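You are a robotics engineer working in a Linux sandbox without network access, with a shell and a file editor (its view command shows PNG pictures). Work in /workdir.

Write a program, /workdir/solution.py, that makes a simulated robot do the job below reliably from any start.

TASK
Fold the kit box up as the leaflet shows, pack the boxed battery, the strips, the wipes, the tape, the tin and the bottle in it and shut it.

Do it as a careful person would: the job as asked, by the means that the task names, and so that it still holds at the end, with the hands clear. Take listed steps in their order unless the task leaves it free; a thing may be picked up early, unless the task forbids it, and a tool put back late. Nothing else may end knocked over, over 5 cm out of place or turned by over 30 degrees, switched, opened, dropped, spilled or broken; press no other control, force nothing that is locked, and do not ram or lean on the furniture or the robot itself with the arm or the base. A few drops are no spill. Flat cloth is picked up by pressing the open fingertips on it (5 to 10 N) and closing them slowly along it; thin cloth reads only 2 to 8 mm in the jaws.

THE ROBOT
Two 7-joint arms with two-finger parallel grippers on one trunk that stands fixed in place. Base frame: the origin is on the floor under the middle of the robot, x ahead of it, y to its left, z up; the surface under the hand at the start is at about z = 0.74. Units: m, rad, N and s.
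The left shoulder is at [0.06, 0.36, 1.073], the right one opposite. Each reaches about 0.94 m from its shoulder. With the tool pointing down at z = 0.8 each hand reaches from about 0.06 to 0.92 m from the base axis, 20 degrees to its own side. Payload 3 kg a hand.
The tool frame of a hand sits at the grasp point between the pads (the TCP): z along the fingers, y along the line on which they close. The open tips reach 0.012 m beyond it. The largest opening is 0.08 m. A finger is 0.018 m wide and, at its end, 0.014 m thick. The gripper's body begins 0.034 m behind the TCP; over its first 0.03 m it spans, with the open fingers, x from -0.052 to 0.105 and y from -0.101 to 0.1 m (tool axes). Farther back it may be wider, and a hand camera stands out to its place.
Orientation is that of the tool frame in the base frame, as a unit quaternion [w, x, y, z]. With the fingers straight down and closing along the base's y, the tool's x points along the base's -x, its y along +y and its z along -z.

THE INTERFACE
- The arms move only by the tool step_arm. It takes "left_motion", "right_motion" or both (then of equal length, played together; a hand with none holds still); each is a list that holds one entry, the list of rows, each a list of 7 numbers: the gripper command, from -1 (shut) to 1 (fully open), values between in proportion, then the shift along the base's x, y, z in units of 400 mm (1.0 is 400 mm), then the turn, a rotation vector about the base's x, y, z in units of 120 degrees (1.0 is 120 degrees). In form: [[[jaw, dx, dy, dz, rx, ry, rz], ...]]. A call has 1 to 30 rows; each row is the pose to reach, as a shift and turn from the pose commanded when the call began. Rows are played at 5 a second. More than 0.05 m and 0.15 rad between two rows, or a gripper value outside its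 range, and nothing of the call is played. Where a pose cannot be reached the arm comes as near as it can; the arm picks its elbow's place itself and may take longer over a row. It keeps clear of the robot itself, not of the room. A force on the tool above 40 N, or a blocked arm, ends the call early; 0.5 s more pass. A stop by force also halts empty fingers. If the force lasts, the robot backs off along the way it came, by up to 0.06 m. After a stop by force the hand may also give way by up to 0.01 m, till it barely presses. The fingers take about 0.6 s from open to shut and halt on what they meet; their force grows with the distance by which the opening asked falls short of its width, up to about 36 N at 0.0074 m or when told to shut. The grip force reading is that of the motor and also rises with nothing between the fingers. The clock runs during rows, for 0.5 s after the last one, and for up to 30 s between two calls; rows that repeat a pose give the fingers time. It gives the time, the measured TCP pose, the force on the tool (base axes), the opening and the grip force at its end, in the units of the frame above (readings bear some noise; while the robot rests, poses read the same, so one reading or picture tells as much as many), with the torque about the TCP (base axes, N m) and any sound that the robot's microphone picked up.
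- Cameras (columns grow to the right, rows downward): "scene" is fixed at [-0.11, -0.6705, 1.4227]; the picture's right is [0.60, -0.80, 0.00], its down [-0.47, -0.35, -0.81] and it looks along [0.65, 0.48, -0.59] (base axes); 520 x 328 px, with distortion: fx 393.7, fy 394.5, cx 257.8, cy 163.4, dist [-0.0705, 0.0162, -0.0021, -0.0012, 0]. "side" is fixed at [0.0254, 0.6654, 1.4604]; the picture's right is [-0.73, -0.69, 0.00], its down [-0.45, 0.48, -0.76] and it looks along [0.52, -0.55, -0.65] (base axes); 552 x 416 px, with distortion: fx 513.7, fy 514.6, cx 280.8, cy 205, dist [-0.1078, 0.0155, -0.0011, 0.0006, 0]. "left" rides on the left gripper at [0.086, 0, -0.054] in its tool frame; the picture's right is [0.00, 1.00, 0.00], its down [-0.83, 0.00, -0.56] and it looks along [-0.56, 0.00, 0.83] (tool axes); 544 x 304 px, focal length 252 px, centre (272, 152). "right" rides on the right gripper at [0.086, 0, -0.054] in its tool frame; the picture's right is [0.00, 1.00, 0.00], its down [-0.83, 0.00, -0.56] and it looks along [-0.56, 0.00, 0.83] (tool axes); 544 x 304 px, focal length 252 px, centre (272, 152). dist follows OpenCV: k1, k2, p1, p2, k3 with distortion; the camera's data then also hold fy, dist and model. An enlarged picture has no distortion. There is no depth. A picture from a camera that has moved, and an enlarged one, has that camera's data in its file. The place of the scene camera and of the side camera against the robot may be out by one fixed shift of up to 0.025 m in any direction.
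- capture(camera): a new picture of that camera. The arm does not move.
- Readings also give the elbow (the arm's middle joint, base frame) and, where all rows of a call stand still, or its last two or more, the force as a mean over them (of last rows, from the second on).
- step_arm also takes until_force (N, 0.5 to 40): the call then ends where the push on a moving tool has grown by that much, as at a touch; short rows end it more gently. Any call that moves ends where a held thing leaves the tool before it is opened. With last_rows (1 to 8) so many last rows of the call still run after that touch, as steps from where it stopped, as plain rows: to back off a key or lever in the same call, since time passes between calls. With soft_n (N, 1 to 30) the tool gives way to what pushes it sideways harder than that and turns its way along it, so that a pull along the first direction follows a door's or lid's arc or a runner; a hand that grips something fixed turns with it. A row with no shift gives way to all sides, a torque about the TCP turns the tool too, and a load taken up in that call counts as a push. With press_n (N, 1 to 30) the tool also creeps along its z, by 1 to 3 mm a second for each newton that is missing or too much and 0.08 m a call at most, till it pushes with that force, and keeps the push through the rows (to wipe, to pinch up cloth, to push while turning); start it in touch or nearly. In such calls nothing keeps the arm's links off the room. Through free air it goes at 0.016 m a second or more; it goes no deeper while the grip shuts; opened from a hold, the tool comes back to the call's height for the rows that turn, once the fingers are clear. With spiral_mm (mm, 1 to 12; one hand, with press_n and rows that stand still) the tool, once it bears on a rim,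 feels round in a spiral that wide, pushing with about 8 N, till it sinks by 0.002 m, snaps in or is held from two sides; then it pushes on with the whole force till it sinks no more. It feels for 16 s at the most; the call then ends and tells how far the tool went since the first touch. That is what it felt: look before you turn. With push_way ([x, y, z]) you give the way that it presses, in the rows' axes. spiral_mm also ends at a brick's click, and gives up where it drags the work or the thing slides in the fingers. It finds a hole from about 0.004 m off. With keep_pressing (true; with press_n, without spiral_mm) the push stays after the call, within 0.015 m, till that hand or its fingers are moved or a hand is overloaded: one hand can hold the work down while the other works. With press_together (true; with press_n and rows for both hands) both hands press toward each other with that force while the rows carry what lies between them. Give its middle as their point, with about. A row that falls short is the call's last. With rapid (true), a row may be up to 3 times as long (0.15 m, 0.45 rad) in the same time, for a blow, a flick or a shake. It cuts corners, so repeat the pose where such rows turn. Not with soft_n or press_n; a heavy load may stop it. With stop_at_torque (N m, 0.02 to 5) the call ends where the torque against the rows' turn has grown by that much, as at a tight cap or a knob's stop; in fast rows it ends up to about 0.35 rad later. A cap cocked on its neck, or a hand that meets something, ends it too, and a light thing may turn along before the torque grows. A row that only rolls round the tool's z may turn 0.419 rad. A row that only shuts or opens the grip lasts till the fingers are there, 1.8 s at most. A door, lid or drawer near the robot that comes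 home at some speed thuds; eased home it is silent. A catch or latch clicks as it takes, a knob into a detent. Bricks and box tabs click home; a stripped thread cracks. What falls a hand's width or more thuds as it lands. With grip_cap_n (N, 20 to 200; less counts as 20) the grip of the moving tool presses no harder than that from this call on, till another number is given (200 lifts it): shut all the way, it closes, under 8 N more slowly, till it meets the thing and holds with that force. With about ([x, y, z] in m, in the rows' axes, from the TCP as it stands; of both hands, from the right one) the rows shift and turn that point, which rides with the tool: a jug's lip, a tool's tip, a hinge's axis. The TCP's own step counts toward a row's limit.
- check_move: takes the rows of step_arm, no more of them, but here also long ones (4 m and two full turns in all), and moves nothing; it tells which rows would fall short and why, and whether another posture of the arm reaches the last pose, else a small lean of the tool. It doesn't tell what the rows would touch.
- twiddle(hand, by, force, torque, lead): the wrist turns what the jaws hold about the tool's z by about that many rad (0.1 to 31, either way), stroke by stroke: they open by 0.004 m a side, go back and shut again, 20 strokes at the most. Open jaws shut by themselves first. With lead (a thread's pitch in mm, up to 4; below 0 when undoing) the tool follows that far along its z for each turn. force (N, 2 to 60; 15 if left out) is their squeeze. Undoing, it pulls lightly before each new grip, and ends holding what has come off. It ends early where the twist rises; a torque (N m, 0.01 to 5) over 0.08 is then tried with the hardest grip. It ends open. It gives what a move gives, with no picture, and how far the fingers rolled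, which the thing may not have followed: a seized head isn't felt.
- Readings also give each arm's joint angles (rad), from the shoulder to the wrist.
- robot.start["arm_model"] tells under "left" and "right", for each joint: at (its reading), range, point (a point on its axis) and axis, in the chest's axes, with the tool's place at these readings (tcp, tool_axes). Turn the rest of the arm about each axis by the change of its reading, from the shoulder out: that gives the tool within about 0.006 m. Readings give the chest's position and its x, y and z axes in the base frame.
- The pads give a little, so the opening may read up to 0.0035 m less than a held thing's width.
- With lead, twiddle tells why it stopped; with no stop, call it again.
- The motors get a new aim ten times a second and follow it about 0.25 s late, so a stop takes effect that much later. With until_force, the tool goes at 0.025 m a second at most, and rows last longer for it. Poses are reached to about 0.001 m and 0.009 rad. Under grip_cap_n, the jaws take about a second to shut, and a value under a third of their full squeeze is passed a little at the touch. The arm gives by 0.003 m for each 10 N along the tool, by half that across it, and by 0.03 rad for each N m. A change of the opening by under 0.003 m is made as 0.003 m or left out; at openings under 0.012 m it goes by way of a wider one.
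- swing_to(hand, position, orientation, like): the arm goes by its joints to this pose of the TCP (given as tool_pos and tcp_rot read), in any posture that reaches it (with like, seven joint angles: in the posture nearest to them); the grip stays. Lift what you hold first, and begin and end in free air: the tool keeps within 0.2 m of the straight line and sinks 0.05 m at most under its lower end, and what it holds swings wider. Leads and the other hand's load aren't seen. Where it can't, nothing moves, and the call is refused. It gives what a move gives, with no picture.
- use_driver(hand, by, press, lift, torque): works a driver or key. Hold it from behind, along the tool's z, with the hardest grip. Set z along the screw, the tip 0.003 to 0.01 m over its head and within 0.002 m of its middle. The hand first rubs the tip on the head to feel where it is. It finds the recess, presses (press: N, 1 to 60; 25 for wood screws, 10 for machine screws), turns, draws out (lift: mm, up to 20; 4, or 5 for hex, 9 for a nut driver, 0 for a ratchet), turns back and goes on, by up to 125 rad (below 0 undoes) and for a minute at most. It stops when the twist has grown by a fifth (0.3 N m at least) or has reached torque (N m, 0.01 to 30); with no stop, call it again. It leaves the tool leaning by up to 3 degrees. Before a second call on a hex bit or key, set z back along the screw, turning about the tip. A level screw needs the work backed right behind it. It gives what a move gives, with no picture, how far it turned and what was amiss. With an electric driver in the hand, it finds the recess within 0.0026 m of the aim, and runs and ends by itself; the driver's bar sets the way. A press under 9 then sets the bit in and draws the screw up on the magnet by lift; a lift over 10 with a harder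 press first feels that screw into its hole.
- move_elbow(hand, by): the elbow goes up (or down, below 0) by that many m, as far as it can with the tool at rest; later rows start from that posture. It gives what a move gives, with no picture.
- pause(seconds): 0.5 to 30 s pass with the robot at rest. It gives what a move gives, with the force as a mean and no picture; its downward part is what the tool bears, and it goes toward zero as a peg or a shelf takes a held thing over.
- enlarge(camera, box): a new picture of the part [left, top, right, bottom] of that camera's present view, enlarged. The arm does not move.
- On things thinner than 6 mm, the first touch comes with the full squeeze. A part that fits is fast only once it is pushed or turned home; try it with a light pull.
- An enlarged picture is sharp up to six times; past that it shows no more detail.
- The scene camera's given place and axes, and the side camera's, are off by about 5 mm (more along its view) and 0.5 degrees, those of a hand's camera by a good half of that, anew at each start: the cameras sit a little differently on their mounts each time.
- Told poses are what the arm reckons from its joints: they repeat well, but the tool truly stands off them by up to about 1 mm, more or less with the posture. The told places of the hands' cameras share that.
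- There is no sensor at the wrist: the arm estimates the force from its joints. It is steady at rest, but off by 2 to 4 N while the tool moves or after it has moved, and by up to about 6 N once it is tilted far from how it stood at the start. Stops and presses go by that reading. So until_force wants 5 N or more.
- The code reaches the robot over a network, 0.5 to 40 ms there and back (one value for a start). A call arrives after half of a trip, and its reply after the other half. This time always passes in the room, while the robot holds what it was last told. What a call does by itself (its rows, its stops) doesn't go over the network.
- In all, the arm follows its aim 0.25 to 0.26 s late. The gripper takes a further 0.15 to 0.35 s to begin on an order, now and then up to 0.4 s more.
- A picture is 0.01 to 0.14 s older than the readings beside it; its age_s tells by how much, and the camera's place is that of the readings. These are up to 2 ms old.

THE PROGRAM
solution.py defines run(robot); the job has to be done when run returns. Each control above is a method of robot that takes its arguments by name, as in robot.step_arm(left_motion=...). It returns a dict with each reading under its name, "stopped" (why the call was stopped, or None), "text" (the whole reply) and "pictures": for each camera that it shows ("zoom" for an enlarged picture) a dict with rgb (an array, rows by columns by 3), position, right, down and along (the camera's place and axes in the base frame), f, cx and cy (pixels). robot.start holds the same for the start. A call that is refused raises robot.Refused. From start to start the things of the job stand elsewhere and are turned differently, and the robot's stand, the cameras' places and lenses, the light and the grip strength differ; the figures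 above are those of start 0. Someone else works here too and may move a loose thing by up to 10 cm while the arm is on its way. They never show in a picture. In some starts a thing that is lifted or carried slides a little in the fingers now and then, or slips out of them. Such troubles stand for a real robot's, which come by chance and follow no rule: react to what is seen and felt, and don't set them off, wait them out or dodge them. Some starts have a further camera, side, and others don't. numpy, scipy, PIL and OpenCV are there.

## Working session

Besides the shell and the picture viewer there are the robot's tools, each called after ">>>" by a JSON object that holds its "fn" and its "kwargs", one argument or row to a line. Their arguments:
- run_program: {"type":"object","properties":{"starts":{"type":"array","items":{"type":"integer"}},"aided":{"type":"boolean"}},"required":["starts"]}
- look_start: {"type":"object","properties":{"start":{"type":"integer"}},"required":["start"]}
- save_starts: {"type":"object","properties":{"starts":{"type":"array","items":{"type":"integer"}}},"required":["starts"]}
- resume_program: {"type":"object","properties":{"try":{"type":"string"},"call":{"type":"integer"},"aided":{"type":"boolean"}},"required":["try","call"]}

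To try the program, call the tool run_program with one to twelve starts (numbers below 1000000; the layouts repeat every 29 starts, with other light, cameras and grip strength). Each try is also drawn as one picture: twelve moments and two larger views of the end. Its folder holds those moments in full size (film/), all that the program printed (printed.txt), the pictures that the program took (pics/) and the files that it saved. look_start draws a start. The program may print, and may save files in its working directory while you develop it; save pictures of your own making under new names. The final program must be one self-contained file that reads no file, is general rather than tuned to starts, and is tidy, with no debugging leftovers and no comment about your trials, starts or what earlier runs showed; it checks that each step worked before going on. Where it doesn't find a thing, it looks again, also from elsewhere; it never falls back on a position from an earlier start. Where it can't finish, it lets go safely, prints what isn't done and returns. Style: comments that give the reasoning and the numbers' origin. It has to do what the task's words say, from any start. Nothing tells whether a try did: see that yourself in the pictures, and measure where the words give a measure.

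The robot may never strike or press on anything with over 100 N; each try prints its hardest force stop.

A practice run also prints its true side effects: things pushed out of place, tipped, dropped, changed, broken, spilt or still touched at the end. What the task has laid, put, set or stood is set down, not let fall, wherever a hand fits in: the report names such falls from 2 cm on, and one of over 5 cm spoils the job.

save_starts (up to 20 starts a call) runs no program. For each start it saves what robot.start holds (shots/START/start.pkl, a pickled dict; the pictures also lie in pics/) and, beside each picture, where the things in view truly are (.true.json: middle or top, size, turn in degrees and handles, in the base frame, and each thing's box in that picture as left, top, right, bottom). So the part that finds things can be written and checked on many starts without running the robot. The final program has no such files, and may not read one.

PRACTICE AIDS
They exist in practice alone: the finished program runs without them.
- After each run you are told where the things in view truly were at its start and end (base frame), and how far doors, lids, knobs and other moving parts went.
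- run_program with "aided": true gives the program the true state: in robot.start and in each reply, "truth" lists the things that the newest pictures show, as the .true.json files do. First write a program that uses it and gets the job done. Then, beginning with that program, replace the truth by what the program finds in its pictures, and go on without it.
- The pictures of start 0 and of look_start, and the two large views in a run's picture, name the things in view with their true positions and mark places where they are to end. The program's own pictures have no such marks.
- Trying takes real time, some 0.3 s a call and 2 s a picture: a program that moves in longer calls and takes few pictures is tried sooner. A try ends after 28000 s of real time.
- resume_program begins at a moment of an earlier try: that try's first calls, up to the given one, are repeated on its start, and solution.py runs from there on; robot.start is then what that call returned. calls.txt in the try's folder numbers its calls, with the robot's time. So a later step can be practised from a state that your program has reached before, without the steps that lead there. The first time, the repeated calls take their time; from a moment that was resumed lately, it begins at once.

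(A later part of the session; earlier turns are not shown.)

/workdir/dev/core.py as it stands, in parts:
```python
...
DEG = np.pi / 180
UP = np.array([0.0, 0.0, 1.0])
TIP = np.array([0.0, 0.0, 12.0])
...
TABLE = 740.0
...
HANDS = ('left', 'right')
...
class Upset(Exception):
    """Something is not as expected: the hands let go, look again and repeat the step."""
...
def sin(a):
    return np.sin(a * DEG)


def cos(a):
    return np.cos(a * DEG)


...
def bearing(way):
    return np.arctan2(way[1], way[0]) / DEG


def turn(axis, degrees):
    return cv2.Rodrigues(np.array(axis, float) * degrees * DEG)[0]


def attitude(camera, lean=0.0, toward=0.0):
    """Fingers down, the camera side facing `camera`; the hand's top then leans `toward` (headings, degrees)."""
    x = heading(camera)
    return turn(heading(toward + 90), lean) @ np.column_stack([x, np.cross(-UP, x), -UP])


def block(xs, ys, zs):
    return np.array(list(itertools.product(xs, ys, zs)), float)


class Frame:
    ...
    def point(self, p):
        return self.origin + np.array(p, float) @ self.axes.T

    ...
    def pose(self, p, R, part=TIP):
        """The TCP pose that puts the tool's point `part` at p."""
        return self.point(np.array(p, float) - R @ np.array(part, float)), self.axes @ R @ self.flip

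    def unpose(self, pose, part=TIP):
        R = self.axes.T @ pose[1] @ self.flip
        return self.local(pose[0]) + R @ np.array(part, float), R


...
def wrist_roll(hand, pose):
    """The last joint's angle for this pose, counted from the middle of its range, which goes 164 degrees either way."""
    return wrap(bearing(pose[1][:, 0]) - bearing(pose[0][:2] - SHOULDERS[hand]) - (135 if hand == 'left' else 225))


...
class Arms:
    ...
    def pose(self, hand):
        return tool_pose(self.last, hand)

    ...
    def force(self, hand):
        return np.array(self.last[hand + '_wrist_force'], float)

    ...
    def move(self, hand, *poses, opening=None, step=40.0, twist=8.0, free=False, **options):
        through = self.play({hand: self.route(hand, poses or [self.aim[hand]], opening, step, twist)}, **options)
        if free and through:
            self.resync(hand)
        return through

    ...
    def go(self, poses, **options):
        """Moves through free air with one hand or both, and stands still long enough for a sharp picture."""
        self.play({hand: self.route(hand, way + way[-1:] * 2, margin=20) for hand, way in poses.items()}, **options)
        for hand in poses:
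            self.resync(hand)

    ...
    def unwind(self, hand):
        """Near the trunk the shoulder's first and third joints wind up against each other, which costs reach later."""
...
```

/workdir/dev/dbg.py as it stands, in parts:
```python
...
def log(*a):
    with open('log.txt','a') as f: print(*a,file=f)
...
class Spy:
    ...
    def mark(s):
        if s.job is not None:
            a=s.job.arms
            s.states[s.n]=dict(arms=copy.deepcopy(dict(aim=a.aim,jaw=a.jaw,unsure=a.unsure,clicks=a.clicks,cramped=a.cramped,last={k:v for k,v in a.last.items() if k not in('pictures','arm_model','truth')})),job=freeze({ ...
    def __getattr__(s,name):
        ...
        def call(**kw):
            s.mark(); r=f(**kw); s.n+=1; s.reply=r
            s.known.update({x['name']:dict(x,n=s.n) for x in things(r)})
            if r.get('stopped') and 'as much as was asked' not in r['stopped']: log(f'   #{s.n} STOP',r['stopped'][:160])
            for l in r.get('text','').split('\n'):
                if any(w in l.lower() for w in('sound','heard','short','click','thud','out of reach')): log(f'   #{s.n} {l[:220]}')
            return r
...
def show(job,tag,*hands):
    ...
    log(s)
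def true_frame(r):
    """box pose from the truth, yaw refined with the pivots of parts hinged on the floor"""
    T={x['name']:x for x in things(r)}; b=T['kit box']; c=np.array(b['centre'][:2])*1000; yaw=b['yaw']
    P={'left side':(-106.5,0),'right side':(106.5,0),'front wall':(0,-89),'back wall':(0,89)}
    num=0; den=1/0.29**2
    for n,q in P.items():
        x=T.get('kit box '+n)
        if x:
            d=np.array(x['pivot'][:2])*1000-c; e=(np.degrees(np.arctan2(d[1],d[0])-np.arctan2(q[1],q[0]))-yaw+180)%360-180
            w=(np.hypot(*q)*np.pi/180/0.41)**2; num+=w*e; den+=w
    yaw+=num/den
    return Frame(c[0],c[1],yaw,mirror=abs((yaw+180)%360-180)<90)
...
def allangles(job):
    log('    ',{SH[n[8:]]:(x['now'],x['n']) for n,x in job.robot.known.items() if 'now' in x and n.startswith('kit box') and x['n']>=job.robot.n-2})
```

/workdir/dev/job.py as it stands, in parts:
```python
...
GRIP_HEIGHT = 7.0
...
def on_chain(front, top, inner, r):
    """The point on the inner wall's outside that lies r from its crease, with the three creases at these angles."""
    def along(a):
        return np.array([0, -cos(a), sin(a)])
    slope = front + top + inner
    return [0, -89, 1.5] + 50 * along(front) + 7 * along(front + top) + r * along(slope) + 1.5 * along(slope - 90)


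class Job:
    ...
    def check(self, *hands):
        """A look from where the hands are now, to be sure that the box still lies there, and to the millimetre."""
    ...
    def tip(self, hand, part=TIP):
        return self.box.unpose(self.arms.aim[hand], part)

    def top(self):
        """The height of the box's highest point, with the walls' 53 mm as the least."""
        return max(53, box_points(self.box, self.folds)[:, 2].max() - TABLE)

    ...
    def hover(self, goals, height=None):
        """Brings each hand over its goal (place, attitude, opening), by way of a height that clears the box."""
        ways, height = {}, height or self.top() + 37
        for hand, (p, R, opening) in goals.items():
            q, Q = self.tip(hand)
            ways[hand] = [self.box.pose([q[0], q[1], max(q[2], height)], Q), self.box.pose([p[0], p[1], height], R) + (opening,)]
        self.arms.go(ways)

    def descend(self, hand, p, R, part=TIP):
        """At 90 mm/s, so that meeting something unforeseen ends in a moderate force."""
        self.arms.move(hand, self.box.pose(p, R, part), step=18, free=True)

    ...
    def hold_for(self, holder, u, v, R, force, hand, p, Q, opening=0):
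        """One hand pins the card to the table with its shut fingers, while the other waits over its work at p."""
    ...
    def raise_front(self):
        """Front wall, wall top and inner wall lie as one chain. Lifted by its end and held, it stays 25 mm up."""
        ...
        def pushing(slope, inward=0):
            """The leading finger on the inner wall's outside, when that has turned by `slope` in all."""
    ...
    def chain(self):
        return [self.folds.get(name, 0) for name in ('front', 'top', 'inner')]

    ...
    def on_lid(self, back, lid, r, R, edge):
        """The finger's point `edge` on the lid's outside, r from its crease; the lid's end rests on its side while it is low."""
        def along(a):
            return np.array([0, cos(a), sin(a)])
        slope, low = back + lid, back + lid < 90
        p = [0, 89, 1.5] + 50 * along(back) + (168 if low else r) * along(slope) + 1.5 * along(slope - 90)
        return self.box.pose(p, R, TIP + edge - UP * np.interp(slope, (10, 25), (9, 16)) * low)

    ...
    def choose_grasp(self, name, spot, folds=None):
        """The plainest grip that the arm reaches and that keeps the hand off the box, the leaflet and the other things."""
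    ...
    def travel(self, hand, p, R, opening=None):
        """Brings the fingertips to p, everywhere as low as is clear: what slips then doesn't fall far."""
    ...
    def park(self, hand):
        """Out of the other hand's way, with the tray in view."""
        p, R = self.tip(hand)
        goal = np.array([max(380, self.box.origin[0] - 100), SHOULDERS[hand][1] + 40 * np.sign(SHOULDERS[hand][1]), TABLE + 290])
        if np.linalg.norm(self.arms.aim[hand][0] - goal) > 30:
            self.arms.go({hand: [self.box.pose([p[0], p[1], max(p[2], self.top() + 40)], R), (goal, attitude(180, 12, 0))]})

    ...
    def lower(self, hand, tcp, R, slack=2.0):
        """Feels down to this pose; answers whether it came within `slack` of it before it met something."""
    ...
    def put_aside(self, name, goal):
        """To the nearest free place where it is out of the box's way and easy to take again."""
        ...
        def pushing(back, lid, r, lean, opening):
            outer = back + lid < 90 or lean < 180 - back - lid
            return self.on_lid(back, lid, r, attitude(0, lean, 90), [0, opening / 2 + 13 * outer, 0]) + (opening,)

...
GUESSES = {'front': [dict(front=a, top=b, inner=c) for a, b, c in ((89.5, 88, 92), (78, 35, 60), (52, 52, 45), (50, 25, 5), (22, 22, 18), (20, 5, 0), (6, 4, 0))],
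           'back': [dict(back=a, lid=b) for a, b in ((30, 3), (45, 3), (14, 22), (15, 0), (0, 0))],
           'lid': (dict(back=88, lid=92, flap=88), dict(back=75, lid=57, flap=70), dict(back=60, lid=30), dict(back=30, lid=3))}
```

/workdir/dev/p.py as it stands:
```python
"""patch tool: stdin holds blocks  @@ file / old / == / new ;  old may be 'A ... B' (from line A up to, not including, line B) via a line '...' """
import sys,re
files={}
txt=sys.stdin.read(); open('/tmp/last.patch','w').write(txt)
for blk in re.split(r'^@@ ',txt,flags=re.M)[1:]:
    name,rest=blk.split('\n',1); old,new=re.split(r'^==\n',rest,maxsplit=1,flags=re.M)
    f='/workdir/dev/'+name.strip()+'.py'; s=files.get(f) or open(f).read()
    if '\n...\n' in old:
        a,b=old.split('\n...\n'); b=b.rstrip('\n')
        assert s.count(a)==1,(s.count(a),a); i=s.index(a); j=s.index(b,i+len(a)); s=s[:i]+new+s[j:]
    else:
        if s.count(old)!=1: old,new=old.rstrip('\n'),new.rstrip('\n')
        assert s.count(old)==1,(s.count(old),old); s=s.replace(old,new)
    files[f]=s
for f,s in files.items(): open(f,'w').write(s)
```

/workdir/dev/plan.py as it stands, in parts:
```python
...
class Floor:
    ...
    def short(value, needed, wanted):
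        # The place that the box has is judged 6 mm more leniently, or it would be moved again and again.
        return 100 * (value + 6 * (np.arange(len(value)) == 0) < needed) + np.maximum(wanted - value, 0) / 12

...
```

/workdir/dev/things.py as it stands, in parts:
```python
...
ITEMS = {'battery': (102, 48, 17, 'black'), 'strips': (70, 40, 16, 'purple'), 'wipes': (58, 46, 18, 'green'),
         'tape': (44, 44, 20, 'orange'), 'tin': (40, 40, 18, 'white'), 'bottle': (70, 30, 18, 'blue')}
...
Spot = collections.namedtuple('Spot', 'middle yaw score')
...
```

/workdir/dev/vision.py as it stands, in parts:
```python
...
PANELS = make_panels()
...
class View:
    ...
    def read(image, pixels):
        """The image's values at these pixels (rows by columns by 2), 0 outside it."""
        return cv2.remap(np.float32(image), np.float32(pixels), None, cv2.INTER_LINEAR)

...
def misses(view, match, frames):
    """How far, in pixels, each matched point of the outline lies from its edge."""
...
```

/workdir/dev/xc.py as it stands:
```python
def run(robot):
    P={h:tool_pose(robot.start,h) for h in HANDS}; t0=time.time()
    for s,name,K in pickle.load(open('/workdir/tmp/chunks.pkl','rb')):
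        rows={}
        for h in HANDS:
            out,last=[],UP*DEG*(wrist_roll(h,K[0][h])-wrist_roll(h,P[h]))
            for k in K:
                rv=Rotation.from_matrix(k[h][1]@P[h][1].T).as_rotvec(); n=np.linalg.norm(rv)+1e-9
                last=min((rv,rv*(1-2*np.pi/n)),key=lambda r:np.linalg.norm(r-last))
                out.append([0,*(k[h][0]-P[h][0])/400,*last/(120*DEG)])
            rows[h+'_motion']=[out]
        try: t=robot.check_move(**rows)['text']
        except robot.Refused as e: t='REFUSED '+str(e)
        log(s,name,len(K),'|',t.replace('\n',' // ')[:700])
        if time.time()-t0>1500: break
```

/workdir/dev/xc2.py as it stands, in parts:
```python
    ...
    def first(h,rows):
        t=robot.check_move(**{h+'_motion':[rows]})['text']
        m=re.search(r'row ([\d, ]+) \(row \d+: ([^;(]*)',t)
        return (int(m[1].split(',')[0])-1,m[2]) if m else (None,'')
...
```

```bash
cd /workdir; cp dev/job.py dev/job_v3_straddle.py; python3 dev/p.py <<'E'
@@ job
        ways = {}
        for hand, v in ((self.F, -110), (self.B, 230)):
...
    def inspect(self, *guesses):
==
        goals, height = {self.F: np.array([100, -110, 260]), self.B: np.array([100, 230, 260])}, self.top() + 40
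        tips = {hand: self.tip(hand) for hand in HANDS}
        self.arms.go({hand: [self.box.pose([p[0], p[1], max(p[2], height)], R)] for hand, (p, R) in tips.items()})
        # The hand that stands more in the other's way goes first.
        for hand in sorted(HANDS, key=lambda h: np.linalg.norm((tips[h][0] - goals[other(h)])[:2])):
            self.arms.go({hand: [self.box.pose(goals[hand], attitude(0, 12, 180)) + (0,)]})
            self.arms.unwind(hand)

@@ job
            self.park(HANDS[hand == 'left'])
==
            self.park(other(hand))
@@ core
def hand_blocks(opening):
==
def other(hand):
    return HANDS[hand == 'left']


def hand_blocks(opening):
@@ job
        tilt, start = turn([0, 1, 0], su * 3), self.folds.get(name, 0)

...
        if arms.force(holder)[2] > 12 and self.tip(holder)[0][2] < 12:
==
        tilt, start = turn([0, 1, 0], su * 3), max(self.folds.get(name, 0), -8)

        def grip(a, height=31, facing=None):
            spin = tilt @ turn(UP, su * sv * a)
            return [su * 106.5, sv * 85.7, 1.5] + spin @ [0, sv * 38, height], spin @ (R if facing is None else facing)

        def sweep(angles):
            arms.move(hand, *[self.box.pose(*grip(a)) for a in angles])

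        def rolled(facing):
            rolls = [wrist_roll(hand, self.box.pose(*grip(a, facing=facing))) for a in (77, start, 77, 154)]
            return abs(np.unwrap(np.radians(rolls))).max()

        # Of the two ways to face the ear, the wrist has room for the whole turn in one.
        R = min(attitude(90), attitude(-90), key=rolled)
@@ job
        self.hold_for(self.B, 0, 20, attitude(0, 10, 90), 25, hand, (0, -200), R)
==
        self.hold_for(self.B, 0, 28, attitude(0, 15, 90), 27, hand, (0, -200), R)
@@ job
        if on_chain(*self.chain(), 48.3)[2] < 8:
            self.raise_front()
...
        if self.chain()[0] < 84:
==
        # At the first lift the edge lies at the very fingertip and often slips off; it then rests 5 mm up, and the second holds.
        for _ in range(2):
            if on_chain(*self.chain(), 48.3)[2] < 10.5:
                self.raise_front()
                self.inspect(*GUESSES['front'][-2:], dict(front=0, top=0, inner=0))
        if on_chain(*self.chain(), 48.3)[2] < 8:
            raise Upset('the front wall did not come up')
@@ job
        return {name: spot for name, spot in self.items.items() if name not in self.done}
==
        return {name: spot for name, spot in self.items.items() if name not in self.done and not self.in_tray(name)}

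    def in_tray(self, name):
        return 'back' in self.done and (abs(self.box.local(self.items[name].middle)[:2]) < (106, 89)).all()
@@ job
        arms, hand, R = self.arms, self.B, turn([0, 1, 0], 6) @ attitude(90)
        p = np.array([106.5 + 22 * sin(6), 50, 22])
        self.park(self.F)
        self.hover({hand: (p, R, 50)})
==
        arms, hand, R = self.arms, self.B, turn([0, 1, 0], 6) @ attitude(90)
        # The grip is level with the middle of the weight. Once the lid is raised, it also has to clear that and the items.
        p = np.array([109, -15, 32] if 'back' in self.done else [109, 50, 22])
        self.park(self.F)
        self.hover({hand: (p, R, 50)})
@@ job
        """Sets the held item down with its middle at this place, which its place in the fingers is allowed for."""
...
        show(self, 'set', hand)  # DEV
==
        """Sets the held item down with its middle at this place, and opens the fingers by `spare`."""
        arms, hand, height = self.arms, grasp.hand, ITEMS[name][2]
        self.travel(hand, np.r_[middle[:2], TABLE + 72], R)
        if middle[2] - height / 2 > TABLE + 1:
            local = self.box.local(middle)
            self.check()
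            middle = self.box.point(local)
        tcp = middle + UP * (GRIP_HEIGHT - height / 2 + 9 * abs(R[2, 0])) - R @ TIP
        arms.move(hand, (np.r_[tcp[:2], arms.aim[hand][0][2]], R), carrying=True)
        if not arms.holds(hand):
            raise Upset(f'the {name} slipped from the fingers')
        # An item that has slid in the fingers lands up to 13 mm early. If its place is taken again and again, it goes on
        # top of what lies there: the box has room for two layers.
        if not self.lower(hand, tcp, R, 24 if self.attempt > 2 else 14):
            raise Upset(f'the {name} met something on its way down')
@@ job
        middle, tcp = middle + short * (short[2] > 10), tcp + short
==
        middle, tcp = middle + short * (short[2] > 14), tcp + short
@@ job
        self.items[name] = Spot(middle, bearing(along) + 90 * (grasp.width != ITEMS[name][1]), 1)
==
        self.items[name] = Spot(middle, bearing(R[:, 0]) + 90 * (grasp.width != ITEMS[name][1]), 1)
@@ job
        if not self.choose_grasp(name, self.items[name]).plain:
            self.put_aside(name, self.box)
==
        grasp = self.choose_grasp(name, self.items[name])
        if grasp.cost > 55 and self.in_tray(name):
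            return
        if not grasp.plain:
            self.put_aside(name, self.box)
@@ job
            if not (abs(self.box.local(self.items[name].middle)[:2]) < (106, 89)).all():
==
            if not self.in_tray(name):
@@ job
        """B brings the lid over and holds it; F tucks the flap in behind the inner wall and presses the lid home."""
...
        arms.move(F, at([0, -115, 48], R, toe), tucking(72, flap, 30), step=15)
==
        """B brings the lid over and holds it; F tucks the flap in behind the inner wall and presses the lid home."""
        arms, F, B = self.arms, self.F, self.B
        R, toe, heel, flap = attitude(-90, 45, -90), TIP - [9, 0, 0], TIP + [9, 0, 0], min(self.folds['flap'], 80)

        def behind(back, w, camera=90, lean=40):
            """The shut fingers' leading edge against the back wall, at the height w."""
            Q = attitude(camera, lean, 90)
            lead = (block((-9, 9), (-13, 13), (0,)) @ Q[1]).max()
            return self.box.pose([0, 90.5 + 45 * cos(back) + lead, w], Q)

        def tucking(lid, flap, off=0):
            def along(a):
                return np.array([0, cos(a), sin(a)])
            p = [0, 89, 51.5] + 168 * along(90 + lid) + 26 * along(90 + lid + flap) + (1.5 + off) * along(lid + flap)
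            return self.box.pose(p, attitude(-90, 25, -90), toe)

        # The wings pass over the ears only while the back wall is upright, so that is pushed up first, by itself.
        back, lid = self.folds['back'], self.folds['lid'] + 4
        way = [self.on_lid(slope - lid, lid, 152, attitude(90, 40, 90), [-9, 0, 0]) for slope in np.arange(max(back + lid - 14, 12), 90, 7)]
        back = max(back - 8, 82 - lid)
        way += [behind(a, max(28, 50 * sin(a) - 14)) for a in np.linspace(back, 90, 8)]
        p, Q = self.box.unpose(way[0])
        self.hover({F: ((0, -110), R, 0), B: (p + [0, 30, 0], Q, 0)}, max(220, self.top() + 30))
        self.check()
        at = self.box.pose
        # F is a stop before the front wall, or B's push would slide the box.
        self.descend(F, [0, -100, 45], R, toe)
        arms.move(F, at([0, -91, 45], R, toe), step=3)
        self.descend(B, p + [0, 30, 0], Q)
        arms.move(B, *way[:-8], way[-8], step=11)  # DEV
        show(self, 'slid down', B, F); allangles(self)  # DEV
        arms.move(B, *way[-7:], step=11)  # DEV
        #F arms.move(B, *way, step=11)
        show(self, 'upright', B, F); allangles(self)  # DEV
        # B's fingers stay there, as the stop for F's push, while its palm turns over the lid and brings it down.
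        arms.move(B, *[behind(90, 38, 90 - 15 * k, 40 - 2 * k) for k in range(7)], twist=4)
        show(self, 'turned', B, F); allangles(self)  # DEV
        arms.move(B, *[behind(90, w, 0, lean) for w, lean in ((38, 20), (38, 10), (34, 0))], twist=3, step=3)
        show(self, 'palm', B, F); allangles(self)  # DEV
@@ job
        arms.move(B, pushing(90, 78, 75, 18, 80), step=3)
==
        arms.move(B, behind(90, 24, 0, 0), step=3)
@@ job
        arms.move(B, at(p + [0, 0, 25], R), at(p + [0, 110, 70], R), step=20)
==
        arms.move(B, at(p + [0, 8, 45], R), at(p + [0, 80, 100], R), step=20)
@@ job
            p, R = arms.pose(hand)
            with contextlib.suppress(Upset):
                arms.move(hand, (p + UP * 10, R), (p + UP * 30, R), step=8, free=True, may_stop=True)
==
            # A wrist at the end of its range rolls back on the way, or it could follow no move at all.
            (p, R), back = arms.pose(hand), np.clip(arms.rolled(hand), -138, 138) - arms.rolled(hand)
            with contextlib.suppress(Upset):
                arms.move(hand, *[(p + UP * 30 * k, turn(UP, back * k) @ R) for k in (1 / 3, 1)], step=8, free=True, may_stop=True)
@@ core
        rolled = (self.last[hand + '_joint angles'][6] / DEG + 45) * (1 if hand == 'left' else -1)
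==
        rolled = self.rolled(hand)
@@ core
    def holds(self, hand):
==
    def rolled(self, hand):
        """The last joint's reading, counted like `wrist_roll`."""
        return (self.last[hand + '_joint angles'][6] / DEG + 45) * (1 if hand == 'left' else -1)

    def holds(self, hand):
@@ job
                self.misses += [self.box.origin] if 'out of reach' in str(why) and name != 'survey' else []
==
                if 'out of reach' in str(why) and name in PANELS:
                    self.misses.append(self.box.origin)
E
python3 - <<'E'
s=open('/workdir/dev/dbg.py').read()
s=s.replace("""    log(s)
def true_frame""","""    log(s+probe(job))
PROBE=[True]
def probe(job):
    a=job.arms; pl,pr=a.aim['left'][0],a.aim['right'][0]; d=(pr-pl)*[1,1,0]; out=''
    if not PROBE[0] or np.linalg.norm(d)>330: return ''
    ax=job.box.axes
    for nm,e in (('u',ax[:,0]),('v',ax[:,1])):
        if abs(e@d)<40: continue
        e=e*np.sign(e@d)
        rows=[[float(np.clip(a.jaw['left']/40-1,-1,1)),*[float(x) for x in e*3*k/400],0,0,0] for k in range(1,11)]
        try: t=job.robot.check_move(left_motion=[rows])['text']
        except Exception as x: return ' probe? '+repr(x)[:80]
        m=re.search(r'row (\\d+)[^;]*other arm',t)
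        if m: out+=f' MARGIN {nm}<{3*int(m.group(1))}'
    return out
def true_frame""")
s=s.replace("s.mark(); r=f(**kw); s.n+=1; s.reply=r\n","s.mark(); r=f(**kw); s.n+=1\n            if name=='check_move': return r\n            s.reply=r\n")
open('/workdir/dev/dbg.py','w').write(s)
E
grep -n 'check_move' dev/xc2.py dev/cm.py dev/mock.py dev/xc.py | head; grep -h 'check_move' runs/*/calls.txt | head -2; ls runs | tail -30 | head -12
```

```text
dev/xc2.py:4:        t=robot.check_move(**{h+'_motion':[rows]})['text']
dev/xc.py:12:        try: t=robot.check_move(**rows)['text']
3 4.5 s check_move
5 5.8 s check_move
066_start89
066_start91
066_start97
067_start29
068_start100
068_start105
068_start109
068_start116
068_start120
068_start126
068_start93
068_start94
```

```bash
cd /workdir; ls; ls dev; wc -l dev/*.py; cat dev/mk.sh; cat dev/x.py
```

```text
dev
pics
runs
shots
solution.py
start0
tmp
allmock.sh
chunks.py
cm.py
core.py
core_v1.py
data.py
dbg.py
ears.py
f1.py
j1.py
job.py
job_v1.py
job_v2a.py
job_v2b.py
job_v3_straddle.py
l.sh
last.sh
layouts.py
lg.sh
lib0.py
mk.sh
mock.py
mont.py
ortho.py
overview.py
p.py
packopt.py
packopt2.py
piv.py
plan.py
sv.py
t1.py
t10.py
t11.py
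t12.py
t13.py
t14.py
t15.py
t16.py
t17.py
t18.py
t19.py
t2.py
t20.py
t3.py
t4.py
t5.py
t6.py
t7.py
t8.py
t9.py
things.py
tl.py
tt.py
vision.py
x.py
x1.py
x2.py
x3.py
x4.py
x5.py
x6.py
x7.py
xc.py
xc2.py
xw.py
    36 dev/chunks.py
    12 dev/cm.py
   268 dev/core.py
   160 dev/core_v1.py
    17 dev/data.py
   132 dev/dbg.py
    11 dev/ears.py
    15 dev/f1.py
     9 dev/j1.py
   991 dev/job.py
   304 dev/job_v1.py
   804 dev/job_v2a.py
   845 dev/job_v2b.py
   975 dev/job_v3_straddle.py
    17 dev/layouts.py
    53 dev/lib0.py
    56 dev/mock.py
    13 dev/mont.py
    23 dev/ortho.py
    11 dev/overview.py
    15 dev/p.py
    49 dev/packopt.py
    49 dev/packopt2.py
    14 dev/piv.py
   127 dev/plan.py
    10 dev/sv.py
    41 dev/t1.py
     9 dev/t10.py
    14 dev/t11.py
     9 dev/t12.py
    15 dev/t13.py
    12 dev/t14.py
    26 dev/t15.py
    15 dev/t16.py
    19 dev/t17.py
    15 dev/t18.py
    13 dev/t19.py
    10 dev/t2.py
    13 dev/t20.py
    15 dev/t3.py
    32 dev/t4.py
    12 dev/t5.py
    13 dev/t6.py
    15 dev/t7.py
    25 dev/t8.py
    28 dev/t9.py
   165 dev/things.py
    24 dev/tl.py
     6 dev/tt.py
   255 dev/vision.py
     3 dev/x.py
    17 dev/x1.py
    24 dev/x2.py
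    14 dev/x3.py
    21 dev/x4.py
    30 dev/x5.py
    15 dev/x6.py
    12 dev/x7.py
    15 dev/xc.py
    24 dev/xc2.py
     3 dev/xw.py
  5995 total
#!/bin/bash
cd /workdir; cat dev/core.py dev/dbg.py dev/vision.py dev/things.py dev/plan.py dev/job.py dev/x.py > solution.py; python3 -c "exec(open('solution.py').read())"; python3 -m pyflakes solution.py 2>/dev/null | grep -i undefined; date +%T
def body(j):
    j.work()
def run(robot): harness(robot,body)
```

```bash
cd /workdir; cat dev/core.py
```

```text
import collections
import contextlib
import itertools
import re

import cv2
import numpy as np
from scipy.spatial.transform import Rotation

DEG = np.pi / 180
UP = np.array([0.0, 0.0, 1.0])
TIP = np.array([0.0, 0.0, 12.0])
WRIST = 207.0
TABLE = 740.0
CARD = 3.0
HANDS = ('left', 'right')
SHOULDERS = {'left': np.array([60.0, 360.0]), 'right': np.array([60.0, -360.0])}


class Upset(Exception):
    """Something is not as expected: the hands let go, look again and repeat the step."""


# ---------------------------------------------------------------- geometry

def sin(a):
    return np.sin(a * DEG)


def cos(a):
    return np.cos(a * DEG)


def wrap(a, period=360):
    return (a + period / 2) % period - period / 2


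def heading(a):
    return np.array([cos(a), sin(a), 0.0])


def bearing(way):
    return np.arctan2(way[1], way[0]) / DEG


def turn(axis, degrees):
    return cv2.Rodrigues(np.array(axis, float) * degrees * DEG)[0]


def attitude(camera, lean=0.0, toward=0.0):
    """Fingers down, the camera side facing `camera`; the hand's top then leans `toward` (headings, degrees)."""
    x = heading(camera)
    return turn(heading(toward + 90), lean) @ np.column_stack([x, np.cross(-UP, x), -UP])


def block(xs, ys, zs):
    return np.array(list(itertools.product(xs, ys, zs)), float)


class Frame:
    """The box's own axes: u toward the robot, v toward the lid, w up from the table."""

    def __init__(self, x, y, yaw, mirror=False):
        self.origin, self.yaw, self.mirror = np.array([x, y, TABLE]), yaw, mirror
        self.axes = turn(UP, yaw) @ np.diag([-1.0 if mirror else 1.0, 1, 1])
        self.flip = np.diag([1, -1.0 if mirror else 1.0, 1])

    def point(self, p):
        return self.origin + np.array(p, float) @ self.axes.T

    def local(self, p):
        return (np.array(p, float) - self.origin) @ self.axes

    def way(self, d):
        return [float(a) for a in self.axes @ np.array(d, float)]

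    def pose(self, p, R, part=TIP):
        """The TCP pose that puts the tool's point `part` at p."""
        return self.point(np.array(p, float) - R @ np.array(part, float)), self.axes @ R @ self.flip

    def unpose(self, pose, part=TIP):
        R = self.axes.T @ pose[1] @ self.flip
        return self.local(pose[0]) + R @ np.array(part, float), R


# ---------------------------------------------------------------- the hands

def other(hand):
    return HANDS[hand == 'left']


def hand_blocks(opening):
    """The hand as blocks (x range, y range, lowest z) in tool axes: fingers, their roots, body, plug box, camera, wrist."""
    gap = opening / 2
    fingers = [(-9, 9, *sorted((s * gap, s * (gap + thick))), z) for s in (1, -1) for thick, z in ((14, 12), (27, -14))]
    return np.array(fingers + [(-31, 31, -101, 101, -34), (-54, -30, -16, 16, -47), (30, 105, -16, 16, -50), (-55, 55, -55, 55, -115)])


def hand_corners(p, R):
    """Points on the lower edges of the hand whose fingertips are at p."""
    corners = [block((x0, x1), np.linspace(y0, y1, 2 + int((y1 - y0) / 60)), (z,)) for x0, x1, y0, y1, z in hand_blocks(0)]
    return (np.vstack(corners) - TIP) @ R.T + p


def gap_to(points, pose, blocks):
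    """How far the points stay from the blocks, which go on upward because the hand comes from above."""
    q = ((points - pose[0]) @ pose[1])[:, None]
    x0, x1, y0, y1, z = blocks.T
    return np.maximum.reduce([x0 - q[..., 0], q[..., 0] - x1, y0 - q[..., 1], q[..., 1] - y1, q[..., 2] - z]).min(initial=500)


def tool_pose(reading, hand):
    w, x, y, z = reading[hand + '_tcp_rot']
    return np.array(reading[hand + '_tool_pos']) * 1000, Rotation.from_quat([x, y, z, w]).as_matrix()


def wrist_roll(hand, pose):
    """The last joint's angle for this pose, counted from the middle of its range, which goes 164 degrees either way."""
    return wrap(bearing(pose[1][:, 0]) - bearing(pose[0][:2] - SHOULDERS[hand]) - (135 if hand == 'left' else 225))


def stretch(hand, pose):
    """How far the wrist is from the shoulder's axis, and how near it may come before the elbow is folded right up."""
    wrist = pose[0] - WRIST * pose[1][:, 2]
    # Folded up, the arm keeps joint 6 200 mm from the shoulder, and the hand's axis lies 88 mm beyond that joint.
    return np.linalg.norm(wrist[:2] - SHOULDERS[hand]), 88 + np.sqrt(max(204 ** 2 - (wrist[2] - 1073) ** 2, 135 ** 2))


def eased(hand, p, R, margin):
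    """The pose, leaning away from the shoulder about the fingertips if it is too near for the arm."""
    reach, least = stretch(hand, (p, R))
    lean = turn(heading(bearing(p[:2] - SHOULDERS[hand]) + 90), np.clip(least + margin - reach, 0, 110) / (WRIST + TIP[2]) / DEG)
    return p + R @ TIP - lean @ R @ TIP, lean @ R


def robot_parts(reading):
    """Convex bodies around the fingers, hands and wrists, to be left out of the pictures."""
    parts = []
    for hand in HANDS:
        (p, R), gap = tool_pose(reading, hand), reading[hand + '_opening'] * 500
        own = [np.vstack([block((-9, 9), (s * gap, s * (gap + 14)), (low,)), block((-9, 9), (s * gap, s * (gap + thick)), (high,))])
               for s in (1, -1) for low, high, thick in ((12, -9, 14), (-6, -36, 27))]
        own += [block((-54, 31), (-102, 102), (-36, -115)), block((-50, 50), (-50, 50), (-115, -260))]
        parts += [corners @ R.T + p for corners in own]
    return parts


class Arms:
    """Plays poses (base frame; position, rotation and perhaps an opening) and keeps track of what was commanded."""

    def __init__(self, robot):
        self.robot, self.last = robot, robot.start
        self.aim = {hand: self.pose(hand) for hand in HANDS}
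        self.jaw = {hand: self.opening(hand) for hand in HANDS}
        self.unsure, self.clicks, self.cramped = set(), 0, 0

    def pose(self, hand):
        return tool_pose(self.last, hand)

    def opening(self, hand):
        return self.last[hand + '_opening'] * 1000

    def force(self, hand):
        return np.array(self.last[hand + '_wrist_force'], float)

    def rolled(self, hand):
        """The last joint's reading, counted like `wrist_roll`."""
        return (self.last[hand + '_joint angles'][6] / DEG + 45) * (1 if hand == 'left' else -1)

    def holds(self, hand):
        """Fingers that have lost their load read no force until they meet."""
        return self.opening(hand) > 10 and self.last[hand + '_finger_force'] > 6

    def route(self, hand, poses, opening=None, step=40.0, twist=8.0, margin=0):
        """Rows through the poses, at most `step` mm and `twist` degrees apart."""
        (p0, R0), rows, jaw = self.aim[hand], [], self.jaw[hand] if opening is None else opening
        rolled = self.rolled(hand)
        for p, R, *more in poses:
            jaw = more[0] if more else jaw
            # A roll may have to go the long way round, to stay within the last joint's range.
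            roll = wrap(bearing(R[:, 0]) - bearing(R0[:, 0]))
            if abs(roll) > 30:
                roll += 360 * round((wrist_roll(hand, (p, R)) - rolled - roll) / 360)
            rolled += roll
            tilt = Rotation.from_matrix(turn(UP, -roll) @ R @ R0.T).as_rotvec() / DEG
            n = int(max(1, np.ceil(np.linalg.norm(p - p0) / step), np.ceil(np.hypot(roll, np.linalg.norm(tilt)) / twist)))
            for n in (n, 2 * n, 4 * n):
                way = [eased(hand, p0 + (p - p0) * k, turn(UP, roll * k) @ turn(tilt, k) @ R0, margin + self.cramped) for k in np.arange(n + 1) / n]
                if all(np.trace(a[1].T @ b[1]) > 1 + 2 * cos(8.4) for a, b in zip(way, way[1:])):
                    break
            # The first lean for a greater margin takes rows of its own.
            first = Rotation.from_matrix(way[0][1] @ R0.T).as_rotvec() / DEG * (not rows)
            m = int(np.linalg.norm(first) / 8 + 0.99)
            rows += [(p0 + (way[0][0] - p0) * k, turn(first, k) @ R0, jaw) for k in np.arange(1, m + 1) / max(m, 1)]
            rows += [(*pose, jaw) for pose in way[1:]]
            p0, R0 = p, R
        return rows

    def play(self, routes, may_stop=False, carrying=False, **options):
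        """Plays each hand's rows. A stop is an upset, unless it may stop: then the answer tells whether it got through."""
        n, done, slips = max(map(len, routes.values())), 0, 0
        routes = {hand: rows + rows[-1:] * (n - len(rows)) for hand, rows in routes.items()}
        while done < n:
            end, motions = min(n, done + 30), {}
            for hand, rows in routes.items():
                p0, R0 = self.aim[hand]
                motions[hand] = np.array([[np.clip(jaw / 40 - 1, -1, 1), *(p - p0) / 400,
                                           *Rotation.from_matrix(R @ R0.T).as_rotvec() / (120 * DEG)] for p, R, jaw in rows[done:end]])
                end = min([end, *done + np.flatnonzero(abs(motions[hand][:, 1:]).max(1) > 0.99)])
            self.last = self.robot.step_arm(**{hand + '_motion': [rows[:end - done].tolist()] for hand, rows in motions.items()}, **options)
            self.clicks += sum(line.count('click') for line in self.last['text'].splitlines() if line.startswith('heard'))
            why = self.last['stopped'] or ('out of reach' if 'out of reach' in self.last['text'] else None)
            if re.search(r'4[\d, ]* at its end', self.last['text']):
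                # The elbow is folded right up, in a posture that needs more room than most.
                self.cramped = min(self.cramped + 10, 40)
            for hand, rows in routes.items():
                p, R, self.jaw[hand] = rows[end - 1]
                if 'press_n' in options:
                    # The press has crept along its way; the aim lies 1 mm beyond the tool for each 4 N.
                    way = np.array(options['push_way'])
                    p = p + way * (way @ (self.pose(hand)[0] - p) - 0.25 * way @ self.force(hand))
                self.aim[hand] = self.pose(hand) if why else (p, R)
                if why or 'press_n' in options:
                    self.unsure.add(hand)
            if why and 'left the tool' in why and not carrying and slips < 6:
                # A finger that slides off a panel it pushes reads like a lost load: go on from that row.
                row = re.search(r'row (\d+)', why)
                end, slips = done + (int(row.group(1)) - 1 if row else 0), slips + 1
            elif why and (why == 'out of reach' or not may_stop):
                raise Upset(why)
            elif why:
                return False
            done = end
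        return True

    def move(self, hand, *poses, opening=None, step=40.0, twist=8.0, free=False, **options):
        through = self.play({hand: self.route(hand, poses or [self.aim[hand]], opening, step, twist)}, **options)
        if free and through:
            self.resync(hand)
        return through

    def press(self, hand, poses, force, way, **options):
        return self.move(hand, *poses, press_n=force, push_way=way, **options)

    def go(self, poses, **options):
        """Moves through free air with one hand or both, and stands still long enough for a sharp picture."""
        self.play({hand: self.route(hand, way + way[-1:] * 2, margin=20) for hand, way in poses.items()}, **options)
        for hand in poses:
            self.resync(hand)

    def resync(self, hand):
        """In free air the tool stands where it is commanded, which a press or a stop has left unknown."""
        if hand in self.unsure or np.linalg.norm(self.pose(hand)[0] - self.aim[hand][0]) > 1.5:
            self.aim[hand] = self.pose(hand)
            self.unsure.discard(hand)

    def unwind(self, hand):
        """Near the trunk the shoulder's first and third joints wind up against each other, which costs reach later."""
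        joints = self.last[hand + '_joint angles']
        if abs(joints[2]) > 1.3:
            with contextlib.suppress(self.robot.Refused):
                self.last = self.robot.swing_to(hand=hand, position=self.last[hand + '_tool_pos'], orientation=self.last[hand + '_tcp_rot'],
                                                like=[0.6, -0.3, 0, joints[3], 0, 1.0, 0.6])
                log('   unwound', hand, np.round(joints, 1), np.round(self.last[hand + '_joint angles'], 1))  # DEV
                self.aim[hand] = self.pose(hand)

    def pause(self, seconds):
        self.last = self.robot.pause(seconds=seconds)
```

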